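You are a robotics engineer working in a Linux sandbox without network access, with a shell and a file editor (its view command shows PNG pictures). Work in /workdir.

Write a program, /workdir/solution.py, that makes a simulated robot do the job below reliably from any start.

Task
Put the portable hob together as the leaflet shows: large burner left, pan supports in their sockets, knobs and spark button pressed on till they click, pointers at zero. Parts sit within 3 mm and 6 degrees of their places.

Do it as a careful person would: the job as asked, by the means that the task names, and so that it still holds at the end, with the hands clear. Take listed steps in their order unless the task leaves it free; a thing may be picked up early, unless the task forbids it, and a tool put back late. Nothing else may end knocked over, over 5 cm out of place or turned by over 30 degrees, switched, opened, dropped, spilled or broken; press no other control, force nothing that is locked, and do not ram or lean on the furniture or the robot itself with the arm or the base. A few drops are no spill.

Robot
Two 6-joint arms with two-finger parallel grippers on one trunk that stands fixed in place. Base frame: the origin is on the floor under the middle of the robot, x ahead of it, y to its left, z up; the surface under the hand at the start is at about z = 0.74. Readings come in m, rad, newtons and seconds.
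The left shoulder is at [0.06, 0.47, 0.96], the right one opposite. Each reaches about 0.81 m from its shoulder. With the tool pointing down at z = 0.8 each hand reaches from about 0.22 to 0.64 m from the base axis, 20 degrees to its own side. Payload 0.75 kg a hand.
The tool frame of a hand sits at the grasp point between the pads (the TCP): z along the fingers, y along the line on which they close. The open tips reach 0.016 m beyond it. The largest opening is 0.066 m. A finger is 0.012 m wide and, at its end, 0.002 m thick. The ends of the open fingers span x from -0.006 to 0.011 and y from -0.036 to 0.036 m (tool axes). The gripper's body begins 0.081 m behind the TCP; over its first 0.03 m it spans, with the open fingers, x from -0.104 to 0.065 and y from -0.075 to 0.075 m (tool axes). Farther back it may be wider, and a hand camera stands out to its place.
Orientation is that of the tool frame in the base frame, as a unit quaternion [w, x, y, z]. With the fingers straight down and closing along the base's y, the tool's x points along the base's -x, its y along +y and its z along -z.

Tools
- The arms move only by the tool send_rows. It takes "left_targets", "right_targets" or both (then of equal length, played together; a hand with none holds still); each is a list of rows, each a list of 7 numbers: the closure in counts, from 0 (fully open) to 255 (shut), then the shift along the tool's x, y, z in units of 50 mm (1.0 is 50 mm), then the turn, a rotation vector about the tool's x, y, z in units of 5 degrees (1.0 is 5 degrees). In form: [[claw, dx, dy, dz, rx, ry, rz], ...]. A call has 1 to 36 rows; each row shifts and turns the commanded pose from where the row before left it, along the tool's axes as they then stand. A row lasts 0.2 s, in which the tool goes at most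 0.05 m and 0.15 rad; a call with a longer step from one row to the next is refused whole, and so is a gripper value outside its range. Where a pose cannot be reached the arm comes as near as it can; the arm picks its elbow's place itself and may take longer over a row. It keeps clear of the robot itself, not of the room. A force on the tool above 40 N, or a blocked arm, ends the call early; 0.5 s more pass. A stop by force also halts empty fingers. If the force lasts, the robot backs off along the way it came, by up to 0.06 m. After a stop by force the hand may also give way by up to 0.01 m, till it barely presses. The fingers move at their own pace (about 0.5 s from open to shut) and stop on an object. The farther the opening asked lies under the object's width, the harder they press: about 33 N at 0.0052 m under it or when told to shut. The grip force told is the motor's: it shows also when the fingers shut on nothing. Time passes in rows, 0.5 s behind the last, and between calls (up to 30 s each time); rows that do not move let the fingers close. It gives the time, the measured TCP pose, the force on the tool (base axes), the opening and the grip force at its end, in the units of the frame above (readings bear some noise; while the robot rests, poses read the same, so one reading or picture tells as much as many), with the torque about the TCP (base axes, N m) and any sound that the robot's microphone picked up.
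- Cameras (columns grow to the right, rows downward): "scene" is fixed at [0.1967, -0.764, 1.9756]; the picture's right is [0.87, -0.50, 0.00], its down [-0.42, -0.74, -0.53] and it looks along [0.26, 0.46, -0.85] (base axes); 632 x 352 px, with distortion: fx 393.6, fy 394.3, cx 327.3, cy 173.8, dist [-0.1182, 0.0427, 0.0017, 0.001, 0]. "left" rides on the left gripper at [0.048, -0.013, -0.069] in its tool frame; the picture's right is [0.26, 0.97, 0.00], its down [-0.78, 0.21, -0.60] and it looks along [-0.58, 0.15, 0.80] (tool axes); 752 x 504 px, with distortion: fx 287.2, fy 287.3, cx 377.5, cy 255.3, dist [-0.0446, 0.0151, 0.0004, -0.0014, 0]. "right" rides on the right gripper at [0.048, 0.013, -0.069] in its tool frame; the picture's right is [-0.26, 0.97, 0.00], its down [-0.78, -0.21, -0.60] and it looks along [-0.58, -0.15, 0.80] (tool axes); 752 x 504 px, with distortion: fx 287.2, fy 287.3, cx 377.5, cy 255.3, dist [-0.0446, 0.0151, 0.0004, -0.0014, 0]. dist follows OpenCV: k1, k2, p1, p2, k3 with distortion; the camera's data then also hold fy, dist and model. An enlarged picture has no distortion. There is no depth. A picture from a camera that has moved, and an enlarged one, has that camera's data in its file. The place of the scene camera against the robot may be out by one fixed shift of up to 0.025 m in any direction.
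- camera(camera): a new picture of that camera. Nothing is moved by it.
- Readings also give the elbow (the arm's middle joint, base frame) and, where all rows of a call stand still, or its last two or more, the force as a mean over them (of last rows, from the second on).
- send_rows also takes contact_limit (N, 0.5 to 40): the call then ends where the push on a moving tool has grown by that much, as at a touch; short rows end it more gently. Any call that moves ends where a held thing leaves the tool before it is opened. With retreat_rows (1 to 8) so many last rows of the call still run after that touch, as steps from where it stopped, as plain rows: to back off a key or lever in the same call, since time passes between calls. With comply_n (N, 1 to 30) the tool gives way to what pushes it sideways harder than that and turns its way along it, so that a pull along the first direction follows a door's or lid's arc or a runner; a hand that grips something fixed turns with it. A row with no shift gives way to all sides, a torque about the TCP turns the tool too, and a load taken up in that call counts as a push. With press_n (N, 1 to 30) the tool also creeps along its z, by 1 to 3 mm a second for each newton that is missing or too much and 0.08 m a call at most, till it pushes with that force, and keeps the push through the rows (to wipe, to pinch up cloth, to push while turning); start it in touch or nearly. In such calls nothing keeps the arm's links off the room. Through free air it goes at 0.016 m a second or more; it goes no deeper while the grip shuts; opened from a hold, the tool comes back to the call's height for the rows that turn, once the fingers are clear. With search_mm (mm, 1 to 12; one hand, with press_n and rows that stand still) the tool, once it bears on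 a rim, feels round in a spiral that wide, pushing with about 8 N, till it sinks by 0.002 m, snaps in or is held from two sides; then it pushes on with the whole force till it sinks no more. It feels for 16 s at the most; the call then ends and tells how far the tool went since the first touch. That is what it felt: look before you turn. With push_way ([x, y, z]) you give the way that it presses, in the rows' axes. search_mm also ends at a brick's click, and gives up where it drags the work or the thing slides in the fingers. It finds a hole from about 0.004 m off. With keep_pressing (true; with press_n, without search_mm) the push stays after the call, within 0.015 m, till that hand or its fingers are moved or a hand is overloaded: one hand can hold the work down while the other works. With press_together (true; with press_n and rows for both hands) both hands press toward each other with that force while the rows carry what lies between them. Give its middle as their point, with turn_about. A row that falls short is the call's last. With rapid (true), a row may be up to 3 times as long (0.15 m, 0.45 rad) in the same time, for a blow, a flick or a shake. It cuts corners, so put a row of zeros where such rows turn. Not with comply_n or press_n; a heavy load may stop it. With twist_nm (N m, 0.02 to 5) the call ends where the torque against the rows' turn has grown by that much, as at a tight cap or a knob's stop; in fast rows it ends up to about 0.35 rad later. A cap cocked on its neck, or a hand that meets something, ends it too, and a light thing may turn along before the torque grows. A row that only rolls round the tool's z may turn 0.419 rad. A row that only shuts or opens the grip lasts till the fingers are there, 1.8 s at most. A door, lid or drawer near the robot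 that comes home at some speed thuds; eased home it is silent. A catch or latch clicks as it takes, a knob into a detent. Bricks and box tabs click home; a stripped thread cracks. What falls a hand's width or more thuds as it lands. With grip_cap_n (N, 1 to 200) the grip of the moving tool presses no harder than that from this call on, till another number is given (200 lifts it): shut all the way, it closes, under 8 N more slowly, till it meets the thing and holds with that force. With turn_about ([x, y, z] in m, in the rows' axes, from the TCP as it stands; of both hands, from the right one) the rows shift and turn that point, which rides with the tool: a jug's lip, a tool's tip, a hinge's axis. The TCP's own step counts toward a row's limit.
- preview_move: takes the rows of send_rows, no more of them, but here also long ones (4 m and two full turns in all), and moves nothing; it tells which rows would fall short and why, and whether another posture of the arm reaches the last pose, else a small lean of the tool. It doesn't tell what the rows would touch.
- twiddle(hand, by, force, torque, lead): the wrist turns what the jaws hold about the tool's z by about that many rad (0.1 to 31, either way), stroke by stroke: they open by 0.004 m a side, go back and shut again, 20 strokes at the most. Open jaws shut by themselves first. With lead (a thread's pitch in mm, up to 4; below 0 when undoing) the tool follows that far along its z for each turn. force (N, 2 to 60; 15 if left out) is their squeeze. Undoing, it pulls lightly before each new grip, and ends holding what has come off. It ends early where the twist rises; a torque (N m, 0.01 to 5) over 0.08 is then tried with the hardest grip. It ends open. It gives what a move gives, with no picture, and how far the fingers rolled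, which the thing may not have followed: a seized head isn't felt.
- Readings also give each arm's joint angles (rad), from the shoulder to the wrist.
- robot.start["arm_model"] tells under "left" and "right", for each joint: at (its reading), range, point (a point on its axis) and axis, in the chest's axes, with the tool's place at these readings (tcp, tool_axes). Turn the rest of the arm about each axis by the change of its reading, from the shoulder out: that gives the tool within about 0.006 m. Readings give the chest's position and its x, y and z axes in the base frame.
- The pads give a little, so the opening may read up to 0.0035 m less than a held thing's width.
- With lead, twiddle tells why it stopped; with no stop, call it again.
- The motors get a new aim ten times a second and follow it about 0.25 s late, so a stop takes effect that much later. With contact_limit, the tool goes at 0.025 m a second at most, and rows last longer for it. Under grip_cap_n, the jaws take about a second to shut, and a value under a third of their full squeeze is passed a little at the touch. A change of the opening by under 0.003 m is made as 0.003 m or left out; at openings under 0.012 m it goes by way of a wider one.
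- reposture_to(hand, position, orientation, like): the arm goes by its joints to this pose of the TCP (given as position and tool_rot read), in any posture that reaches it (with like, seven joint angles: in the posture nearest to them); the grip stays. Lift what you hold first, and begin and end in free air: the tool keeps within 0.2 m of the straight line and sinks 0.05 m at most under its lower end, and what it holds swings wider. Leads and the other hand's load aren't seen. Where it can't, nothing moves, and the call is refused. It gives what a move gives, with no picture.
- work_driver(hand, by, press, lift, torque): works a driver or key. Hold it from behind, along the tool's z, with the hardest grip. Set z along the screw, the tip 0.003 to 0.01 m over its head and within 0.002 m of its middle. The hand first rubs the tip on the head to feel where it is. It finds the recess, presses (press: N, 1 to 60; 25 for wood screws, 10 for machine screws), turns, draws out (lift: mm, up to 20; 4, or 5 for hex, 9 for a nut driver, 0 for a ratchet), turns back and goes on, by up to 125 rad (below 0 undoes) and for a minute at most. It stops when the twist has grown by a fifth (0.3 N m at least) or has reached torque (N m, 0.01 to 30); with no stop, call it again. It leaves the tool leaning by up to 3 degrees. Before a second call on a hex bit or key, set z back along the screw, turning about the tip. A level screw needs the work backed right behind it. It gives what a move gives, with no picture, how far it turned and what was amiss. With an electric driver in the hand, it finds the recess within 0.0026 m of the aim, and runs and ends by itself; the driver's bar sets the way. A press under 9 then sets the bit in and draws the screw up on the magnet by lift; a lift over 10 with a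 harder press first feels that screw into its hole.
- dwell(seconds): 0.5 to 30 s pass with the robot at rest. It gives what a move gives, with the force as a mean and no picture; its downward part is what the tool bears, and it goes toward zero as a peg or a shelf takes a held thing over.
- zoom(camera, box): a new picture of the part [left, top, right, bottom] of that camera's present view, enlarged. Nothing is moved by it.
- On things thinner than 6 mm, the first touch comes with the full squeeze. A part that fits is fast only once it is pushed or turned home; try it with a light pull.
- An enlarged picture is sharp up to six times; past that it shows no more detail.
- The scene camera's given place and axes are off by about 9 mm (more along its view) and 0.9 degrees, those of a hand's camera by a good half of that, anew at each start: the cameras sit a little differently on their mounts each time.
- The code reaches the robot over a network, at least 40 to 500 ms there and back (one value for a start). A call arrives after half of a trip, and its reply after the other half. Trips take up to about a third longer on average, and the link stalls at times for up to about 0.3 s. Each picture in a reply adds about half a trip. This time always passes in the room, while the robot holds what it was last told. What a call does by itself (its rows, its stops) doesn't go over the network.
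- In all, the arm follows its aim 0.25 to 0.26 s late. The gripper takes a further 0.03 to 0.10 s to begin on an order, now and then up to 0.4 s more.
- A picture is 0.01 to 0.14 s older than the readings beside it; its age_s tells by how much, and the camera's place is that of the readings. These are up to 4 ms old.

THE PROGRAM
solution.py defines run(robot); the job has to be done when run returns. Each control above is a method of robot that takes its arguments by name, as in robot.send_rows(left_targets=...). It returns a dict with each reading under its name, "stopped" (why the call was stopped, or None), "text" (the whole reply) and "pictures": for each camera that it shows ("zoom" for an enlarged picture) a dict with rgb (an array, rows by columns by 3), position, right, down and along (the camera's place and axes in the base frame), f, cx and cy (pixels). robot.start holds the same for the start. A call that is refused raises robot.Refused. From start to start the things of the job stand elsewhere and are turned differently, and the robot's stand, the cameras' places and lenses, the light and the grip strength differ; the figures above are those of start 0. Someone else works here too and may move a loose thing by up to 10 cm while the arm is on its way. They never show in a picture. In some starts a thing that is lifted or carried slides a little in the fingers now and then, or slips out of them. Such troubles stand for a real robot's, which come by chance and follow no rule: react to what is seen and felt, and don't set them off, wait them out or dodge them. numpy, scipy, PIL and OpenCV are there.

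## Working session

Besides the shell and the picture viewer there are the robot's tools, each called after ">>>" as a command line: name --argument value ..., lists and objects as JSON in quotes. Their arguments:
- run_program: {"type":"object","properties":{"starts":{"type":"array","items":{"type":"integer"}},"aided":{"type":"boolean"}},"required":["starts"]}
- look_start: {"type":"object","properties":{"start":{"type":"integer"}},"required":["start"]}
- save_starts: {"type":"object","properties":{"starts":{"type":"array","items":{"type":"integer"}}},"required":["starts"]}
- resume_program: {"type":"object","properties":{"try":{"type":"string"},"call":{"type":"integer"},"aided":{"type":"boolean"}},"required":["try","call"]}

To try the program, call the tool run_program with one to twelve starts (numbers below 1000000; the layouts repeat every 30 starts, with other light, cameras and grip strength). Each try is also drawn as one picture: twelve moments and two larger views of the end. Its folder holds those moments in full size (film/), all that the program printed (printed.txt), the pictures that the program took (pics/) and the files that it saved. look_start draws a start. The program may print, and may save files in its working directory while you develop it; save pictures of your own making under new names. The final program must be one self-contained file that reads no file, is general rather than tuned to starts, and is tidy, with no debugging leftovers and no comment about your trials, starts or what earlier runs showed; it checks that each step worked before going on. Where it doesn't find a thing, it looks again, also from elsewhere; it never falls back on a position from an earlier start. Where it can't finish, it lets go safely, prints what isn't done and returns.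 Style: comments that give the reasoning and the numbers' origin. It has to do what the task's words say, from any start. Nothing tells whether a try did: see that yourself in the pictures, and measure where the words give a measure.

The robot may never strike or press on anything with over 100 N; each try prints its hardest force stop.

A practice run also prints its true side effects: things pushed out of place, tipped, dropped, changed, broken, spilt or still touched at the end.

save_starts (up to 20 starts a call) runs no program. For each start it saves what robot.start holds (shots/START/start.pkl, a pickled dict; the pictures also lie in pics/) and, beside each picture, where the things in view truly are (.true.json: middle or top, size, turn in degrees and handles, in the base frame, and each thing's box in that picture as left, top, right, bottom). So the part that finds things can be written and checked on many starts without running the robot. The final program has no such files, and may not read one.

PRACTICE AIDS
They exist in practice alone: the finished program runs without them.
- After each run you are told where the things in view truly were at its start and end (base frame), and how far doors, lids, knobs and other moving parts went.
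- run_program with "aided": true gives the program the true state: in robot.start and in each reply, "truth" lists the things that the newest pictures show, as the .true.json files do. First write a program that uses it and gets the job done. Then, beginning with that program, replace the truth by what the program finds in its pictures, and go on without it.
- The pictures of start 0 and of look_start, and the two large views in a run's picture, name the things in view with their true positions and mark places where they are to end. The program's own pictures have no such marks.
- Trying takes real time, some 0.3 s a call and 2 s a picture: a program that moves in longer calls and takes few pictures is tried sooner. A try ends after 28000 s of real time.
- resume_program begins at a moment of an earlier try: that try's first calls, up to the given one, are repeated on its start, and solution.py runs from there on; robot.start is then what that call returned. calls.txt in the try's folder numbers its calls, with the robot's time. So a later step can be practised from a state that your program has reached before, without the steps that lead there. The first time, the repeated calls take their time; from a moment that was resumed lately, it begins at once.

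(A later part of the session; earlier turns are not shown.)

```bash
cd /workdir && grep -E 'ROUTE|SURVEY|SEATED|stock|GO_OVER|HOB MOVED|^[a-z]|call' runs/024_start51/log.txt | cut -c1-230 | head -130
```

```text
n3 t5   mv l 1 by [ 55.4 342.2 -23. ] err [ 0.3  1.4 -1.7] dq [ 4  3  3  2 -3  3] F [5 0 2] w 65.9
n4 t8   mv r 1 by [ 185.9   85.5 -114.4] err [ 1.2 -1.1 -2.9] dq [-3  7 -4  0  3 -7] F [-8 -5 -1] w 65.9
n4 t8 GO_OVER right [500. -60. 797.] True
n5 t8   fit hob_outline sup 0.93 n 383 d [-0.2 -0.   0. ] [ 0.1  0.1 -0.3]
n7 t20   mv r 1 by [-86.3 -70.7 -24.4] err [1.1 1.1 3.3] dq [ -2  -3  -6  16   1 -23] F [ 4  5 -1] w 65.9
n8 t20   fit hob_outline sup 0.96 n 435 d [-0. -0.  0.] [ 0.3  0.3 -0.4]
n9 t20   fit <lambda> sup 0.97 n 93 d [ 0.2 -0.3 -0. ] [-1.6 -1.   6.4]
n10 t24   mv r 1 by [57.4 62.2 23.2] err [-0.1 -0.6 -0.3] dq [-1 -4  7  1 -5  0] F [-6 -7 -2] w 65.9
n11 t24   fit hob_outline sup 0.94 n 348 d [-0.2  0.1  0.1] [ 0.1  0.3 -0.5]
n13 t40   mv r 1 by [ -28.4 -115.8  -44.5] err [0.2 1.2 1.2] dq [  1   0   1  19   1 -24] F [ 6  2 -2] w 65.9
n14 t40   fit hob_outline sup 0.97 n 387 d [-0.1 -0.1  0. ] [0.1 0.1 0.1]
n15 t45   mv r 1 by [-35.5 111.1  19. ] err [ 1.8  0.7 -0.1] dq [-3  6 -9  2  3  0] F [-2 -2  1] w 65.9
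n16 t45   fit hob_outline sup 0.94 n 298 d [-0.1  0.1 -0. ] [ 0.3 -0.1 -0.4]
n18 t55   mv r 1 by [-26.2   5.3 -20.5] err [1.1 0.9 0.5] dq [-1  3 -7  1  1  0] F [-2 -2  1] w 65.9
n19 t55   fit hob_outline sup 0.92 n 330 d [-0.1  0.1 -0. ] [ 0.2 -0.  -0.1]
n19 t55 CAL right [-0.   -0.1   0.16 -3.1   0.9   5.92 -0.21  0.21  0.15  0.04] [ 0.   -0.01 -2.42] [ 0.16 -0.02  0.18] [  0.6    2.86 -10.72] [   0.      0.      0.05  542.14 -113.07  797.  ]
n20 t62   mv r 1 by [ -52.4 -325.4  123.3] err [-1.2  0.5  1.2] dq [ 5 -3 -2 -3  6 -1] F [4 2 0] w 65.9
n21 t65   mv l 1 by [ 179.3 -464.3  -94.3] err [-1.4 -2.9 -0.9] dq [ -5  13 -24   3  13  -5] F [-7  7  0] w 65.9
n21 t65 GO_OVER left [ 542. -113.  797.] True
n22 t65   fit hob_outline sup 0.89 n 278 d [-1.  -0.3 -0.1] [-0.2  0.1  0.8]
n24 t79   mv l 1 by [-110.    13.1   -0.8] err [ 0.3 -0.9  3.3] dq [-1 -3 -5  1  5 -3] F [ 3 -7 -1] w 65.9
n25 t79   fit hob_outline sup 0.91 n 338 d [-1.7 -0.5 -0.7] [ 0.7 -0.9 -0.3]
n26 t79   fit <lambda> sup 0.76 n 69 d [ 0.3 -0.   0.1] [12.  -4.7 -0.6]
n27 t85   mv l 1 by [86.9 -0.8 29.6] err [-0.3  0.3 -0.9] dq [ -1  -8  18   3 -11   6] F [-11  10  -3] w 65.9
n28 t85   fit hob_outline sup 0.87 n 329 d [-0.2 -0.7  0.1] [0.3 0.3 0.9]
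n29 t85   fit <lambda> sup 1.00 n 94 d [-0.3  0.1  0.1] [ 2.  -3.7  0.2]
n30 t90   mv l 1 by [-93.7 -23.6 -23.8] err [-0.4 -0.6 -0. ] dq [ 0  2 -4 -5  2  7] F [  5 -12   0] w 65.9
n31 t90   fit hob_outline sup 0.93 n 309 d [ 0.4 -0.2  0.2] [0.2 0.2 0.5]
n33 t100   mv l 1 by [51.5 63.4 -7.9] err [ 0.  -1.6  2.3] dq [-2  0 -7  6  3 -9] F [ 6 -5 -2] w 65.9
n34 t100   fit hob_outline sup 0.89 n 412 d [-0.  -0.1  0.1] [ 0.2 -0.2 -0.2]
n35 t105   mv l 1 by [-59.8 -71.5   1.7] err [-0.6 -1.2  0.4] dq [-1  0 -1 -2 -3  0] F [-3  7  0] w 65.9
n36 t105   fit hob_outline sup 0.85 n 333 d [-0.2  0.3 -0.2] [ 0.4 -0.  -0.3]
n36 t105 CAL left [-1.58 -0.22 -0.12  3.78  0.48  4.14  0.44  0.07  0.11  0.34] [  7.77 -10.92  -3.12] [-0.38  0.11  0.23] [-0.43 -0.54  5.24] [   0.      0.      0.05  542.14 -113.07  797.  ]
n37 t109   mv l 1 by [ 23.7 255.9  51.1] err [ 1.2 -0.5 -0. ] dq [ 1  1 -1 -1 -5  1] F [ 6 -4  0] w 65.9
n38 t109 stock [('right drip liner', [470.0, 309.0, 746.0], 0), ('large burner head', [560.0, 162.0, 746.0], 0)]
n39 t126   mv l 1 by [127.4 112.7  -0.8] err [-0.4 -0.9 -1.3] dq [-3  1  4  1 -3 -4] F [-10   4  -3] w 65.9
n40 t126 stock [('left drip liner', [628.0, 274.0, 746.0], 0), ('small burner head', [642.0, 143.0, 746.0], 0), ('right knob', [483.0, 170.0, 746.0], 13)]
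n41 t138   mv l 1 by [-205.9  138.4   49.2] err [ 1.  -0.5  0.5] dq [-1  7 -7 -1  5  0] F [5 0 3] w 65.9
n42 t141   mv r 1 by [ 94.3  32.8 -86.5] err [-0.8 -0.1 -0.8] dq [-1  2  0  4  3  0] F [-5 -3 -1] w 65.9
n43 t141 stock [('large flame ring', [563.0, -368.0, 746.0], 0), ('small flame ring', [398.0, -366.0, 746.0], 0), ('large burner cap', [475.0, -367.0, 746.0], 0), ('small burner cap', [644.0, -369.0, 746.0], 0), ('left pan support
n44 t158   mv r 1 by [ 154.5 -150.7    6.2] err [ 1.2 -0.   1.4] dq [ 1  0 -4  0 -1 -1] F [-3  1  0] w 65.9
n45 t158 stock []
n46 t163   mv r 1 by [-90.2 179.9  12.5] err [ 0.1  0.5 -1.1] dq [ 2  2  0 -3 -1 -1] F [7 2 1] w 65.9
n47 t163 stock []
n48 t171   mv r 1 by [-157.8  -62.9   67.1] err [-0.6  0.7 -0.4] dq [ 2  1  0  1  2 -1] F [4 1 2] w 65.9
n49 t174   mv l 1 by [ 128.5 -162.7  -72.8] err [ 1.4 -0.6  0. ] dq [ 0  4 -6 -2  1  0] F [-7  1  1] w 65.9
n50 t174 stock [('left knob', [390.0, 191.0, 746.0], -53)]
n52 t186   mv l 1 by [  83.  -128.7   20.3] err [ 1.6 -0.5  0.4] dq [ 0  4 -6  2 -1 -6] F [-4  3  0] w 65.9
n53 t186 stock [('spark button', [444.0, 222.0, 746.0], 0)]
n53 t186 SEATED? right drip liner False [517.2 -51.    0. ]
n53 t186 ROUTE right drip liner left az  55 lean 43 bot -> az  -7 lean 43 bot [ 0. 90.  0.]
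n54 t195   mv l 2 by [-123.   110.1 -190.3] err [ 0.6 -0.2 -0.6] dq [ 2  1 -3 -3 -2  6] F [ 0 -2  2] w 10.5
n55 t195   fit Liner57 sup 0.80 n 206 d [-0.2 -0.3 -0. ] [-1.4 -4.6  2.7]
n56 t198   mv l 1 by [  7.7   9.4 -14.7] err [-1.7  0.9 -2. ] dq [ 0 -1  9 -1 -9  1] F [ 1 -1  2] w 10.5
n57 t198   fit Liner57 sup 0.81 n 194 d [-0.2 -0.3 -0. ] [-0.1  0.2 -0.1]
n58 t200   mv l 1 by [ 10.5  12.1 -14.6] err [-0.5 -0.2 -0.3] dq [ 0 -2  3 -1 -5  5] F [ 0 -1  2] w 10.5
n59 t202  opening (0,) 2.4 31.0
n60 t204   mv l 1 by [ 0. -0. 28.] err [-1.7  1.7 -2.8] dq [ 0  6  2 -2  2  0] F [ 4 -4 -5] w 2.4
n61 t208   mv l 3 by [  48.8 -280.5   65.5] err [-1.3 -0.1 -1.3] dq [-1 -1  5  0 -4 -1] F [ 1 -2  2] w 2.4
n62 t208   held Liner57 sup 0.77 n 137 d [0.6 0.1 2.3] [-0.4 -0.4  0.4]
n62 t208   fit hob_outline sup 0.88 n 51 d [0.1 0.2 0.1] [-1.1 -0.1  1.3]
n62 t208  held vs seat [ 0.5  1.7 -1.8  0.5 -1.5 38. ]
n63 t211   mv l 1 by [ 0.2  0.3 -7.6] err [ 0.   1.5 -1.6] dq [ 2  1  1 -6  2  6] F [ 1 -1  2] w 2.4
n64 t211   held Liner57 sup 0.74 n 132 d [0.1 0.  0. ] [ 0. -0. -0.]
n64 t211   fit hob_outline sup 0.88 n 52 d [0.1 0.1 0.1] [-0.2  0.4 -0.9]
n64 t211  held vs seat [-0.2  0.3  0.  -1.8  0.6 29.7]
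n65 t213   mv l 1 by [-0.3 -1.2 -7. ] err [0.9 0.3 0.3] dq [ 0  1 -1  6  1 -7] F [ 0 -1  2] w 2.4
n66 t213   held Liner57 sup 0.79 n 141 d [0. 0. 0.] [-0.  0. -0.]
n66 t213   fit hob_outline sup 0.84 n 52 d [ 0.1  0.1 -0.1] [-0.8 -0.2 -0.9]
n66 t213  held vs seat [ 0.2 -0.3  0.3 -0.7  1.5 24.3]
n67 t217   mv l 2 by [ -1.5  -0.4 -16.1] err [ 0.5 -0.1 -0. ] dq [ 1  0 -1 -2 -2  5] F [1 1 1] w 2.4
n68 t217   held Liner57 sup 0.72 n 101 d [-0.3 -0.  -0. ] [-0.1 -0.1 -0.3]
n68 t217   fit hob_outline sup 0.82 n 68 d [0.1 0.  0.3] [ 0.7 -0.3  1. ]
n68 t217  held vs seat [ 0.1 -0.2 -0.4 -0.7 -0.3  7.2]
n69 t220   mv l 1 by [ 0.1 -0.3 -9. ] err [ 0.  -0.2  0.5] dq [ 1 -2  3 -1 -4  3] F [-4  7  3] w 2.4
n70 t220   held Liner57 sup 0.82 n 107 d [-0.3 -0.1 -0.1] [ 0.1 -0.  -0.3]
n70 t220   fit hob_outline sup 0.73 n 64 d [-0.  -0.1 -0. ] [-0.2  0.4 -0.9]
n70 t220  held vs seat [ 0.1 -0.3 -0.2 -0.1 -0.4 -0.1]
n71 t222  opening (10.0,) 10.3 0.1
n72 t225   mv l 1 by [-28.4   3.4  30.5] err [-0.9  0.6  0.6] dq [-2 -3  5  7  2 -6] F [  5 -10  -3] w 10.3
n72 t225 SEATED? right drip liner False [180.1   0.    0. ]
n72 t225 ROUTE right drip liner right az  -2 lean 43 bot -> az -27 lean 43 bot [  0. -90.   0.]
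n73 t230   mv l 1 by [-126.2  435.8  193.3] err [-1.2 -0.3  0.6] dq [-6 -7  5  5 -2 -5] F [ 5 -1  1] w 10.3
n74 t235   mv r 2 by [ 122.4  402.2 -190.6] err [-1.3  0.5 -0.4] dq [ 4  4 -4 -3  9 -2] F [0 2 3] w 9.7
n75 t235   fit Liner57 sup 0.78 n 138 d [ 0. -0.  0.] [1.5 1.2 1.1]
n76 t237   mv r 1 by [ 20.   -1.9 -16.5] err [ 2.3 -1.9 -0.2] dq [-3  4 -6 -3  7 -3] F [-3 -4  2] w 9.7
n77 t237   fit Liner57 sup 0.76 n 128 d [-0.  -0.1  0. ] [ 0.3 -0.3 -0.1]
n78 t240   mv r 1 by [ 13.1   0.9 -16.5] err [ 0.4  1.  -1.4] dq [  2   9 -12  -2   7  -2] F [-4 -6  2] w 9.7
n79 t242  opening (0,) 1.4 31.8
n80 t244   mv r 1 by [ 0.  0. 28.] err [-0.4 -0.9 -3.4] dq [ 1  9 -7  3 10 -7] F [ 4  6 -4] w 1.4
n81 t247   mv r 3 by [  14.3 -158.1   16. ] err [-0.5 -0.4 -2.9] dq [-1  5  0  3 -1 -1] F [1 1 2] w 1.4
n82 t247   held Liner57 sup 0.80 n 150 d [ 0.6 -0.3  3.2] [ 0.3  0.8 -0.2]
n82 t247   fit hob_outline sup 0.82 n 31 d [-0.3 -0.  -0. ] [-0.3 -0.7 -0.9]
n82 t247  held vs seat [ 1.4  2.  -2.2  1.6 -2.4 39.4]
n83 t250   mv r 1 by [ 0.9 -0.2 -8.3] err [0.  1.1 1.1] dq [ 2 -3  3 -6 -4  9] F [-2 -3  1] w 1.4
n84 t250   held Liner57 sup 0.86 n 162 d [ 0.1  0.  -0. ] [ 0.  -0.   0.1]
n84 t250   fit hob_outline sup 0.76 n 34 d [0.  0.1 0.1] [-0.1  0.4  0.4]
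n84 t250  held vs seat [ 0.5  0.2 -0.  -0.3 -0.4 31.9]
n85 t253   mv r 1 by [-0.1 -0.7 -8.6] err [-0.6 -0.7 -1.9] dq [ 1  4  1 -3  3  3] F [-3 -4  2] w 1.4
n86 t253   held Liner57 sup 0.88 n 165 d [-0. -0.  0.] [-0. -0.  0.]
n86 t253   fit hob_outline sup 0.69 n 48 d [-0.   0.1 -0.1] [-0.3 -0.3 -0.6]
n86 t253  held vs seat [ 0.  -0.3 -0.   0.9 -0.9 21.7]
n87 t256   mv r 2 by [  0.2   0.5 -13.5] err [0.6 0.9 2.5] dq [ 1 -3 -2 -1  2  1] F [0 2 2] w 1.4
n88 t256   held Liner57 sup 0.84 n 116 d [0. 0. 0.] [ 0.   0.1 -0.1]
n88 t256   fit hob_outline sup 0.78 n 75 d [-0.   0.   0.1] [0.  0.  0.3]
n88 t256  held vs seat [ 0.3  0.1 -0.1 -0.5 -0.2 10.3]
n89 t259   mv r 1 by [ -0.4  -0.9 -12.1] err [-0.1  0.6  2.7] dq [ 2 -6  3 -3  1  2] F [-3 -2  6] w 1.4
n90 t259   held Liner57 sup 0.80 n 101 d [0.1 0.  0. ] [ 0.   0.  -0.2]
n90 t259   fit hob_outline sup 0.78 n 74 d [ 0.1  0.  -0. ] [0.1 0.1 0.5]
n90 t259  held vs seat [ 0.4 -0.   0.1 -0.3 -0.7  0.7]
n91 t262  opening (10.0,) 10.3 0.0
n92 t264   mv r 1 by [-25.   13.4  30.5] err [-0.2 -1.   0.7] dq [ 0 -2  4 -4  2  2] F [ 4  5 -4] w 10.5
n93 t264   fit hob_outline sup 0.79 n 95 d [-0.  -0.1  0. ] [-0.2  0.5 -0.4]
n93 t264   fit Liner57 sup 0.80 n 147 d [ 0.   0.3 -0. ] [-0.1 -0.6  0.4]
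n93 t264   fit Liner57 sup 0.81 n 152 d [ 0.   0.4 -0. ] [-0.2 -0.8  0.5]
n93 t264 SEATED? right drip liner True [0.7 0.4 0. ]
n93 t264 SEATED? left drip liner False [310.8 -51.    0. ]
n93 t264 ROUTE left drip liner left az -75 lean 43 bot -> az -82 lean 43 bot [ 0. 90.  0.]
n94 t270   mv r 1 by [-146.1 -255.4  196.8] err [-0.6  0.4  0.1] dq [ 5 -3  2 -4 -1  1] F [5 1 1] w 10.5
n95 t274   mv l 1 by [ 277.4  -67.6 -242.6] err [-0.1 -2.5 -1. ] dq [-6  1  0  2 -5 -4] F [-6  0  2] w 10.3
n96 t274   fit Liner57 sup 0.84 n 180 d [-0.3 -0.2  0. ] [-2.3  1.7  2.6]
n97 t276   mv l 1 by [  2.2 -12.2 -14.4] err [ 0.7 -0.9 -0.4] dq [-2  2 -3 -1 -1  0] F [-7  0  2] w 10.3
n98 t276   fit Liner57 sup 0.77 n 159 d [-0.2 -0.2  0. ] [ 0.4  0.4 -0.9]
n99 t278   mv l 1 by [  3.8 -13.7 -17.1] err [-0.5  2.3  0.6] dq [ 5 -2  3 -1  4  4] F [-5  0  3] w 10.3
n100 t280  opening (0,) 2.4 30.9
n101 t282   mv l 1 by [ 0.  0. 28.] err [-1.7 -0.  -3.1] dq [ 0  6 -1  4  4 -2] F [ 9  0 -4] w 2.4
n102 t286   mv l 3 by [ -81.5 -297.7   66.9] err [-1.9  0.5 -2. ] dq [-1  0  6 -2  1  4] F [-3  2  2] w 2.4
n103 t286   held Liner57 sup 0.84 n 138 d [-0.8  0.3 -0.7] [ 0.5  0.5 -1.2]
n103 t286   fit hob_outline sup 0.66 n 85 d [ 0.6 -0.   0.4] [ 0.4  0.8 -0.5]
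n103 t286  held vs seat [ 0.1  1.1 -0.3 -2.9  1.6 39.2]
```

```bash
cd /workdir && awk '{n=substr($1,2)+0} /^n[0-9]/{last=n} last>=134 && last<=300' runs/024_start51/log.txt | grep -E 'ROUTE|SURVEY|SEATED|stock|GO_OVER|HOB MOVED|^[a-mo-z]|call|mv|open' | cut -c1-170 | grep -v "stock \[\]" | head -150
```

```text
n134 t342   mv l 1 by [-0. -0. 37.] err [0.4 0.9 1.9] dq [ 2 -5  4 -3  0  1] F [ 10 -10  -1] w 57.5
n134 t342 SEATED? small burner head False [180.3   0.9   0. ]
n134 t342 ROUTE small burner head right az  28 lean 25 top -> az  -7 lean 25 top [  0.  -90.    0.5]
n136 t352   mv l 2 by [-208.   444.4  176.6] err [-0.4  0.1  1. ] dq [ 3 -3  0 -4  1  5] F [ 5 -3  1] w 57.5
n137 t360   mv r 1 by [ 208.1  399.7 -170.7] err [ 0.2  1.6 -0.2] dq [ 3  5 -8 -7  2  9] F [-7 -8  0] w 58.3
n139 t362   mv r 1 by [  1.4  -0.8 -16.6] err [-1.3 -0.5 -3.2] dq [ 3  5 -1 -6  6  4] F [-1  0  2] w 58.3
n141 t365   mv r 1 by [  1.1  -0.2 -20.7] err [-0.6 -0.1 -1.2] dq [ 2  3 -2 -6  4  5] F [0 2 3] w 58.3
n142 t366  opening (0,) 42.4 31.3
n143 t368   mv r 1 by [ 0.  0. 28.] err [-0.7 -0.8 -0.5] dq [ 0 -1  2  0  3 -2] F [ 9  9 -2] w 42.4
  call 144 send_rows stopped in row 9 (right hand): the held thing left the tool; the commanded pose is now the measured one []
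small burner head: stopped in row 9 (right hand): the held thing left the tool; the commanded pose is now the measured one
n146 t374  opening (58,) 57.8 0.0
n147 t376   mv r 1 by [ 0.   0.1 37. ] err [ 0.1 -0.6 -0.2] dq [ 0  0  1 -3  0  4] F [8 5 0] w 57.8
n148 t379   mv r 1 by [-117.    -3.7   93.5] err [-0.9 -1.3 -0.8] dq [-3 -4  6  6 -2 -2] F [4 5 0] w 65.9
n150 t387   mv r 1 by [ 22.7  65.4 -64.1] err [ 1.1  1.9 -0.6] dq [ 0  6 -8  0 -1  2] F [-2 -5  1] w 65.9
n150 t387 GO_OVER right [ 561. -121.  820.] True
n152 t391   mv r 1 by [14.4 47.2  0.6] err [ 0.8  1.7 -1.2] dq [  1  10 -12  -3   2   0] F [-4 -8  0] w 65.9
n152 t391 GO_OVER right [ 561. -121.  820.] True
n154 t398   mv r 1 by [-12.5 -90.3  -0.5] err [0.6 1.7 2.2] dq [ 4  1 -8  0  9 -3] F [ 4  5 -2] w 65.9
n154 t398 GO_OVER right [ 561. -121.  820.] True
n155 t398 SURVEY small burner head [151, 153, 155] guess [ 574. -125.  811.] tilt 56 az 164 -> False | true None
n157 t412   mv r 1 by [  -5.2 -109.1   64.3] err [0.4 0.5 1.9] dq [ 0  0 -6  1  5 -7] F [ 1  1 -3] w 65.9
n159 t420   mv r 1 by [ 68.8 115.5  -3.7] err [-1.   0.6  0.7] dq [ 0 -3  3  6 -2 -3] F [-5 -3 -1] w 65.9
n161 t430   mv r 1 by [ 33.  -82.7 -22.2] err [-0.4 -2.6 -1.5] dq [ -4 -12  26  -1 -16  -4] F [-10  -3  -2] w 65.9
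n161 t430 GO_OVER right [ 544. -201.  821.] True
n163 t437   mv r 1 by [ 11.9 -51.  -22.1] err [ 1.1 -0.2 -2.1] dq [ 0  3  2 -1 -7 -2] F [12  1  0] w 65.9
n163 t437 GO_OVER right [ 544. -201.  821.] True
n165 t445   mv r 1 by [-43.4 111.   24.8] err [-1.1  1.7 -1.3] dq [ 3  6 -6  1  5  3] F [-9 -6 -3] w 65.9
n165 t445 GO_OVER right [ 544. -201.  821.] True
n166 t445 SURVEY small burner head [162, 164, 166] guess [ 535. -201.  808.] tilt 34 az -1 -> False | true None
n167 t451   mv r 1 by [  68.1 -197.   -25.1] err [-0.2 -1.5 -1.5] dq [-4  2  2  4  1 -6] F [ 8  0 -1] w 65.9
n169 t460   mv r 1 by [ 97.5  25.3 -75.2] err [-1.7 -0.2 -2.1] dq [-2  1  2 -5  9  7] F [-7  0  1] w 65.9
n169 t460 GO_OVER right [ 785. -298.  757.] True
n171 t466   mv r 1 by [  7.  -12.6   0.4] err [1.4 1.1 0.1] dq [ 1  4 -8 -1  2 -6] F [-6 -1  1] w 65.9
n171 t466 GO_OVER right [ 785. -298.  757.] True
n173 t472   mv r 1 by [ 1.1 32.8 14.4] err [ 1.9 -0.6  4.8] dq [  0  -4  -7 -13   3  -3] F [-1 -1 -3] w 65.9
n173 t472 GO_OVER right [ 785. -298.  757.] True
n175 t479   mv r 1 by [ -4.3 -33.2 -19.3] err [ 0.4 -0.7 -1.4] dq [ -2   3  -1  10   0 -11] F [1 0 2] w 65.9
n175 t479 GO_OVER right [ 785. -298.  757.] True
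n177 t491   mv r 1 by [-7.2 68.  10.5] err [ 0.9  0.8 -1.2] dq [ 1  7 -9  5  5 -5] F [-5 -2  0] w 65.9
n177 t491 GO_OVER right [ 785. -298.  757.] True
n178 t491 SURVEY small burner head [170, 172, 174, 176, 178] guess [ 788. -292.  742.] tilt 24 az -118 -> False | true None
n179 t502   mv r 1 by [-259.1  226.7  119.5] err [-2.1  2.1 -0.2] dq [ 7  0  2 -7 -2  8] F [ 5  6 -1] w 65.9
n181 t513   mv r 1 by [  -5.4 -561.1  -28.6] err [-1.3  0.7 -2.7] dq [ 2  1  7 -4 -3  1] F [ 4 -3  0] w 65.9
n183 t524   mv r 1 by [-66.  563.9   6.5] err [-1.5  0.8 -1.8] dq [ 3  2  3  2 -2 -4] F [-3 -3  1] w 65.9
n185 t534   mv r 1 by [ 195.5 -170.6   37.8] err [0.3 0.7 1. ] dq [ 1  1 -4  0  2 -5] F [7 4 0] w 65.9
n187 t546   mv r 1 by [-220.5 -198.9   31.4] err [0.1 0.7 0.2] dq [ 3  1 -2 -1  1  1] F [5 1 1] w 65.9
n188 t549   mv l 1 by [ 194.3 -155.   -54.4] err [-1.5 -1.3 -1.8] dq [-2  2  4 -4  0  0] F [-7  2 -2] w 65.6
n190 t562   mv l 1 by [-86.1  48.6   3.1] err [ 0.1  0.4 -3.2] dq [ 3  6  2 -3 -2  3] F [ 6 -4  0] w 65.6
n192 t571   mv l 1 by [ 101.4 -235.9   44.8] err [-0.3 -2.  -2.1] dq [-1  6 -5 -4  0  5] F [-8  8 -3] w 65.6
n194 t582   mv l 1 by [-204.5  140.1  -39.4] err [ 0.5  1.7 -2.4] dq [ 4  3  5  0 -2  6] F [ 6 -6  0] w 65.6
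n196 t592   mv l 1 by [ -3.4 203.3  54.4] err [-0.2 -0.2  0.1] dq [-2  5 -4  1  7  5] F [ 4 -1  2] w 65.6
n197 t597   mv r 1 by [246.6 -44.9 -90.7] err [1.3 0.8 0.5] dq [ 1  2 -4  0 -1 -2] F [-4 -1  0] w 65.9
n199 t606   mv r 1 by [-183.4  167.    20.2] err [-1.4  0.6 -2.2] dq [3 4 3 1 1 0] F [6 4 0] w 65.9
n201 t616   mv r 1 by [ 222.6 -182.2    4.4] err [ 1.3 -0.3  0.7] dq [ 0  1 -3 -2 -3 -3] F [-9  1 -2] w 65.9
n204 t632   mv r 1 by [-152.2  -72.1  -14.6] err [ 0.1  0.7 -1.4] dq [ 2  6 -2 -1  3  3] F [7 0 0] w 65.9
n206 t640   mv r 1 by [-95.4 408.6  41.4] err [-3.8  2.9 -1.3] dq [10  3 -1  3  3  3] F [-3 -5 -2] w 65.9
n208 t649   mv r 1 by [169.2  89.  -46.2] err [1.3 0.4 0.8] dq [ 0  3 -7 -4  1  4] F [-7 -6 -1] w 65.9
n211 t664   mv r 1 by [-206.2 -371.3   88.1] err [-1.   1.5  1.3] dq [ 5 -3 -2  1  4 -2] F [6 1 2] w 65.9
n212 t668   mv l 1 by [  7.3 -83.8 -58.1] err [ 1.6  0.1 -0.3] dq [ 4  3 -2 -1 -4  7] F [-4  1  0] w 65.6
n214 t678   mv l 1 by [ 211.4 -124.   -14. ] err [ 0.8 -1.5 -2.2] dq [ 0  4  1  0 -9 -2] F [-3  2  0] w 65.6
n216 t689   mv l 1 by [-173.   -63.8   25.7] err [-1.4 -0.  -1.5] dq [ 0  1  4 -4  0  5] F [ 0 -1 -2] w 65.6
n218 t698   mv l 1 by [178.2 201.2  -1.7] err [ 2.4  0.7 -1.5] dq [  3  14 -18   1   7  10] F [-9  4 -3] w 65.6
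n220 t709   mv l 1 by [ -70.7 -327.3   16.2] err [-1.4 -1.8  1.3] dq [-2 -1 -3 -7  0  8] F [ 5 -7  1] w 65.6
n223 t727   mv l 1 by [-155.1  400.2   36.1] err [ 0.2  0.5 -0.3] dq [ 3  2  0 -2  0  9] F [ 5 -1  2] w 65.6
n224 t730   mv r 1 by [ 101.2 -127.6  -73. ] err [-0.4  1.7  0.7] dq [ 1 -5  4  5 -2 -4] F [-5  0 -2] w 65.9
small burner head: it is not to be found
n226 t738   mv r 1 by [ 45.8 329.   40.9] err [-1.   0.6 -1. ] dq [ 2  0  2 -1  0 -4] F [-5 -3 -1] w 65.9
n228 t746   mv r 1 by [ -6.8 -13.9 -48.4] err [-0.1  1.7 -0.5] dq [ 5  3 -3 -6  1 11] F [6 3 0] w 65.9
n228 t746 GO_OVER right [ 536. -204.  823.] True
n230 t753   mv r 1 by [ 33.8 -57.9 -11.4] err [1.3 1.1 1.6] dq [ 3  2 -9 -5  2  4] F [-4  0  0] w 65.9
n230 t753 GO_OVER right [ 536. -204.  823.] True
n232 t759   mv r 1 by [-33.5 121.    8.5] err [-1.1  2.6 -0.3] dq [  4   6 -10   4   8   0] F [-2 -2  0] w 65.9
n232 t759 GO_OVER right [ 536. -204.  823.] True
n233 t759 SURVEY small burner head [229, 231, 233] guess [ 545. -202.  810.] tilt 37 az -168 -> False | true None
n234 t765   mv r 1 by [-1.3 48.5 -1.3] err [0.1 0.6 0. ] dq [ 1  5 -9  2 10 -4] F [5 7 0] w 65.9
n234 t765 GO_OVER right [ 554. -123.  829.] True
n236 t769   mv r 1 by [  6.7 -43.5  -0. ] err [0.8 1.5 2. ] dq [ 2  2 -8 -3  5  1] F [6 5 0] w 65.9
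n236 t769 GO_OVER right [ 554. -123.  829.] True
n238 t776   mv r 1 by [ 6.9 82.4 -2. ] err [-1.2  2.7 -1.4] dq [ 4  7 -9  0  3  4] F [ -6 -10  -2] w 65.9
n238 t776 GO_OVER right [ 554. -123.  829.] True
n239 t776 SURVEY small burner head [235, 237, 239] guess [ 568. -126.  821.] tilt 58 az 165 -> False | true None
n240 t784   mv r 1 by [ 20.9 -52.   65. ] err [-0.1  1.8 -0.6] dq [  2   7 -10   0   5   3] F [8 7 3] w 65.9
n242 t794   mv r 1 by [-100.5  -33.7    2.6] err [-0.2 -0.3 -1.2] dq [-1  1  2  1  0 -1] F [7 6 2] w 65.9
n244 t804   mv r 1 by [ 158.8 -122.4  -24.8] err [ 0.7 -1.3  0.1] dq [-1  0 -2 -6  0  5] F [7 1 1] w 65.9
n247 t820   mv r 1 by [ 142.5   87.5 -102. ] err [ 1.5 -0.2 -0.2] dq [  0   7 -11  -7   5  -1] F [-6 -4  1] w 65.9
n247 t820 GO_OVER right [ 788. -168.  768.] True
n249 t827   mv r 1 by [-19.4  42.1 -14.3] err [ 0.8  0.8 -2. ] dq [  1  16 -25   2  10  -7] F [0 1 1] w 65.9
n249 t827 GO_OVER right [ 788. -168.  768.] True
n251 t832   mv r 1 by [  3.2 -52.9   2. ] err [0.8 0.2 1.3] dq [  1   1  -5 -11   4  10] F [ 8  5 -4] w 65.9
n251 t832 GO_OVER right [ 788. -168.  768.] True
n253 t844   mv r 1 by [-0.6 57.4  1.7] err [-0.5  1.4 -1.3] dq [ 2 -2 10 -3 -8  5] F [-10  -7   0] w 65.9
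n253 t844 GO_OVER right [ 788. -168.  768.] True
n255 t860   mv r 1 by [ 11.8 -82.8  -1.7] err [ 1.7 -1.   1.6] dq [-2  0 -2  2 -4 -7] F [10  3 -3] w 65.9
n255 t860 GO_OVER right [ 788. -168.  768.] True
n256 t860 SURVEY small burner head [248, 250, 252, 254, 256] guess [ 784. -165.  753.] tilt 20 az -38 -> False | true None
n257 t882   mv r 1 by [-272.1  221.8  116.6] err [-0.5  2.6 -3.5] dq [  3  14 -14  -2   3   3] F [2 5 2] w 65.9
n259 t891   mv r 1 by [   5.4 -455.1  -27.2] err [-0.5 -0.  -0.8] dq [ 3  3  0 -5  4  4] F [6 1 1] w 65.9
n261 t898   mv r 1 by [ 30.9 -96.1  -8.5] err [1.3 1.2 0. ] dq [ 3  2 -2 -1 -2  5] F [-3 -1  1] w 65.9
n263 t905   mv r 1 by [ 85.  366.1  50.5] err [0.6 3.4 0.1] dq [  5   7 -12  -2   2  -2] F [-6 -7 -1] w 65.9
n265 t914   mv r 1 by [ 33.4 -16.4 -48.6] err [ 0.5  1.  -3. ] dq [ 3  2  5 -5 -8 -7] F [-12  -4  -2] w 65.9
n265 t914 GO_OVER right [ 566. -126.  824.] True
n267 t920   mv r 1 by [-35.4  45.7  20.4] err [-0.3  2.4 -1.4] dq [ 5  4 -2 -3 -3  4] F [11  7  3] w 65.9
n267 t920 GO_OVER right [ 566. -126.  824.] True
n269 t925   mv r 1 by [-20.9 -52.6 -22.3] err [ 1.1  2.  -0.3] dq [ 4  3 -2 -2 -9  3] F [ 7  3 -1] w 65.9
n269 t925 GO_OVER right [ 566. -126.  824.] True
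n270 t925 SURVEY small burner head [266, 268, 270] guess [ 558. -114.  818.] tilt 67 az -56 -> [ 559. -113.  813.] tilt 61 az -58 | true None
n270 t925 SEATED? small burner head False [102.4   7.8   0. ]
n270 t925 ROUTE small burner head right az 105 lean 19 bot -> az -12 lean 43 top [  0.  -90.    0.5]
n271 t937   mv r 2 by [ 26.4  81.8 -88.2] err [-1.6  0.5 -3.6] dq [ 4  0 11 -4 -6 -1] F [14  8 -1] w 57.8
n273 t939   mv r 1 by [  4.1   1.  -13.8] err [ 2.5  1.9 -0.7] dq [  3  15 -27  -6   4   1] F [-10  -5   0] w 57.8
n275 t941   mv r 1 by [-2.  -1.5 -3.4] err [-0.3  0.1 -2.5] dq [ 3  7 -7 -8  3  5] F [14  8 -1] w 57.8
n276 t943   mv r 1 by [  2.3   1.3 -16.5] err [-1.8 -0.4 -4.1] dq [ 2  9 -5 -5  7  3] F [-11  -7   0] w 57.8
n277 t945   mv r 2 by [1.8 0.4 4.1] err [1.2 0.4 0.7] dq [  0   9 -20  -3  10   1] F [-2 -1  1] w 57.8
n278 t947  opening (0,) 42.9 30.9
n279 t949   mv r 1 by [ 0.  0. 28.] err [-2.5 -1.4 -2.2] dq [ 0 -4 15  0  0 -2] F [14  8 -2] w 42.9
n280 t954   mv r 3 by [-14.2 -86.8  18.6] err [-0.2  1.  -3.9] dq [ 2  9 -1 -5 -3  9] F [1 0 2] w 42.9
n282 t957   mv r 1 by [-0.6 -1.3 -6.5] err [ 0.8  1.4 -1.1] dq [ 2  7 -6 -6  3  9] F [0 1 2] w 42.9
n284 t959   mv r 1 by [-0.3 -1.2 -6.1] err [-1.3 -0.2 -1. ] dq [ 3  1  4 -7  2 12] F [0 1 2] w 42.9
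n286 t962   mv r 2 by [  1.1  -0.  -14.6] err [1.3 1.7 4.7] dq [ 3 -5 -3 -9  3 11] F [-2 -1  6] w 42.9
n288 t965   mv r 1 by [ -1.7  -0.9 -14.3] err [2.2 0.1 2.9] dq [ -1  -2   0 -17  -1  11] F [2 1 4] w 42.7
n290 t968  opening (58,) 57.5 0.0
n291 t970   mv r 1 by [-0.1 -0.5 37. ] err [-0.1 -0.3  1.5] dq [ 1 -3  0  2  4 -1] F [ 6  3 -3] w 57.5
n292 t970 SEATED? small burner head True [ 0.6 -0.1  0. ]
n292 t970 SEATED? large burner head False [186.7 -51.5   0. ]
n292 t970 ROUTE large burner head left az  -0 lean 25 top -> az -37 lean 25 top [ 0.  90.   0.5]
n293 t980   mv r 2 by [-214.8 -219.   174.2] err [ 0.5  2.2 -0.9] dq [12  1  2 -6 -6 13] F [5 1 2] w 57.5
n294 t987   mv l 1 by [ 229.9 -261.3 -222.7] err [-1.1 -3.  -2.6] dq [-5  7 -6 -3  0  2] F [-6  4  3] w 65.6
n296 t989   mv l 1 by [ -1.9   3.2 -12.5] err [-0.1 -0.3 -1.3] dq [ 1  2  2 -2 -6  4] F [ 1 -1  3] w 65.6
n298 t991   mv l 1 by [  0.4   0.5 -21.5] err [ 0.2 -1.4  0.4] dq [ 0 -1  1 -4 -6  7] F [0 0 2] w 65.6
n299 t993  opening (0,) 56.4 30.7
n300 t995   mv l 1 by [ 0. -0. 28.] err [-1.8  0.8 -2.5] dq [  2   3  -1 -17   6  21] F [ 6 -6 -4] w 56.4
```

```bash
cd /workdir && cat ov.py ds.py | head -80; cat lg.sh
```

```text
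"""python ov.py RUN cols scale n n ... : pictures with the fitted outlines; n may be a:b"""
import sys
from off import *
def overlay(L,n,plain=False):
    im=L.pic(n)['rgb']; im=(255*(im/255.)**.75).astype(np.uint8); y=16
    for nt in L.notes:
        if nt['n']==n and nt['kind']=='fit' and not plain and (not nt['spot'] or nt['support']>.5):
            col=(0,255,255) if 'hob' in nt['name'] else (0,255,0) if nt['support']>.65 else (255,0,255)
            im=draw(im,nt['pix'],col); y+=18; cv2.putText(im,'%s %.2f %d'%(nt['name'],nt['support'],nt['count']),(4,y),0,.55,(255,255,0),1,cv2.LINE_AA)
    cv2.putText(im,str(n),(4,16),0,.6,(255,255,0),2,cv2.LINE_AA); return im
if __name__=='__main__':
    ims=[]
    for a in sys.argv[3:]:
        if 'start' in a: L=Log(a); continue
        if ':' in a: lo,hi=map(int,a.split(':')); ims+=[overlay(L,n) for n in sorted(L.file) if lo<=n<=hi]
        else: ims.append(overlay(L,int(a.rstrip('p')),a.endswith('p')))
    tile(ims,int(sys.argv[1]),scale=float(sys.argv[2]))
"""dataset of placements from aided runs: sequences of held looks, with truth in the hob frame"""
import re
from off import *
NAMES={'Liner57':'drip liner','Head22':'small burner head','Head29':'large burner head','Ring29':'large flame ring','Ring22':'small flame ring','Cap29':'large burner cap','Cap22':'small burner cap','Support71':'pan support','Knob18':'hob knob','Button9':'spark button'}
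BYNAME={v:k for k,v in NAMES.items()}
def tpos(t,k): 
    z=t['centre'][2]*1e3-KINDS[k].height/2-(0.5 if k=='Support71' else 0)
    if 'foot_top_z' in t: z=(z+np.mean(t['foot_top_z'])*1e3-KINDS[k].height/2)/2
    return np.r_[np.array(t['centre'][:2])*1e3,z]
def true_hobs(L):
    """n -> hob pose; refined by the seated parts"""
    raw={}; P={}
    for n,name,kw,r in L.log:
        tr=r.get('truth') or []; h=[t for t in tr if t['name']=='portable hob']
        if name!='zoom' or not h: continue
        key=(*h[0]['centre'][:2],h[0]['yaw']); raw[n]=key
        H=shift(key[0]*1e3,key[1]*1e3,HOB_TOP)@turn(2,(key[2]+90)*DEG)@shift(26,0,0)
        for t in tr:
            k=BYNAME.get(t['name'])
            if k and k[:4] in('Head','Ring','Knob','Butt','Line') and t['tilt']==0:
                p=apply(inv(H),tpos(t,k)); s=np.array([-120*(p[0]<-60),90*round(p[1]/90),28*(k[:4]=='Ring')])
                if norm(p-s)<3.5 and abs(p[1])<100: P.setdefault(key,{})[k,s[1]]=(s,tpos(t,k))
    out={}
    for key in set(raw.values()):
        H=shift(key[0]*1e3,key[1]*1e3,HOB_TOP)@turn(2,(key[2]+90)*DEG)@shift(26,0,0); ps=list(P.get(key,{}).values())
        f=lambda x:np.concatenate([x/[.7,.7,.7*DEG]]+[(apply(H@shift(x[0],x[1],0)@turn(2,x[2]),s.astype(float))-p)[:2]/.7 for s,p in ps])
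        x=least_squares(f,np.zeros(3)).x; out[key]=H@shift(x[0],x[1],0)@turn(2,x[2])
    return {n:out[k] for n,k in raw.items()}
def sequences(run):
    for d in sorted(glob.glob('/workdir/runs/'+run+'*')):
        L=Log(d); TH=true_hobs(L); goals=[]
        for l in open(d+'/log.txt'):
            if ' ROUTE ' in l: goals.append((int(l.split()[0][1:]),np.array([float(x) for x in l.split('[')[1].strip(']\n').split()])))
        looks={x['n']:x for x in L.notes if x['kind']=='look'}; seqs={}
        for x in L.notes:
            if x['kind']=='fit' and not x['spot'] and x['name'] in NAMES and goals and x['n']>goals[0][0]:
                g=[g for g in goals if g[0]<x['n']][-1]; s=seqs.setdefault(g[0],dict(L=L,tag=os.path.basename(d),kind=x['name'],goal=g[1],steps=[]))
                if x['name']!=s['kind']: continue
                n=x['n']; lk=looks[n]; st=dict(n=n,held=bool(x.get('held')),start=x['start'],pose=x['pose'],grip=lk['grip'],hob=lk['hob'],support=x['support'],q=lk['q'],side=lk['side'])
                st['phase']='held' if st['held'] else 'after' if any(t['held'] for t in s['steps']) else 'pick'
                if n in TH:
                    F=lk['hob']@inv(TH[n]); things=[(BYNAME[t['name']],t) for t in L.by[n][3]['truth'] if t['name'] in BYNAME]
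                    poses=[(k,F@shift(tpos(t,k))@turn(2,(t['yaw']+90)*DEG),t) for k,t in things]
                    mine=[p for p in poses if p[0]==s['kind'] and norm((p[1]-x['pose'])[:3,3])<25]
                    if mine:
                        st['true']=apply(inv(lk['hob']),mine[0][1][:3,3]); st['tilt']=mine[0][2]['tilt']; st['yaw']=yaw_of(inv(lk['hob'])@mine[0][1])
                        st['others']=[(p[1],p[0]) for p in poses if p is not mine[0]]
                s['steps'].append(st)
        yield from seqs.values()
#!/bin/bash
# lg.sh RUN a b [all]
d=$(ls -d /workdir/runs/$1* | head -1)
awk -v a=$2 -v b=$3 '{ if (match($0,/^n[0-9]+/)) n=substr($0,2,RLENGTH-1)+0; if (n>=a && n<=b) print }' $d/log.txt | grep -v "^  File\|^    " | ( [ -z "$4" ] && grep -v "fit hob" || cat ) | sed 's/  */ /g; s/\[ /[/g; s/ \]/]/g'
```

```bash
cd /workdir && python ov.py 4 0.5 024_start51 149p 151p 153p 155p 227p 235p 237p 239p 264p 266p 268p 270p 272 274 281 283 2>&1 | tail -3
```

```text
(no output)
```

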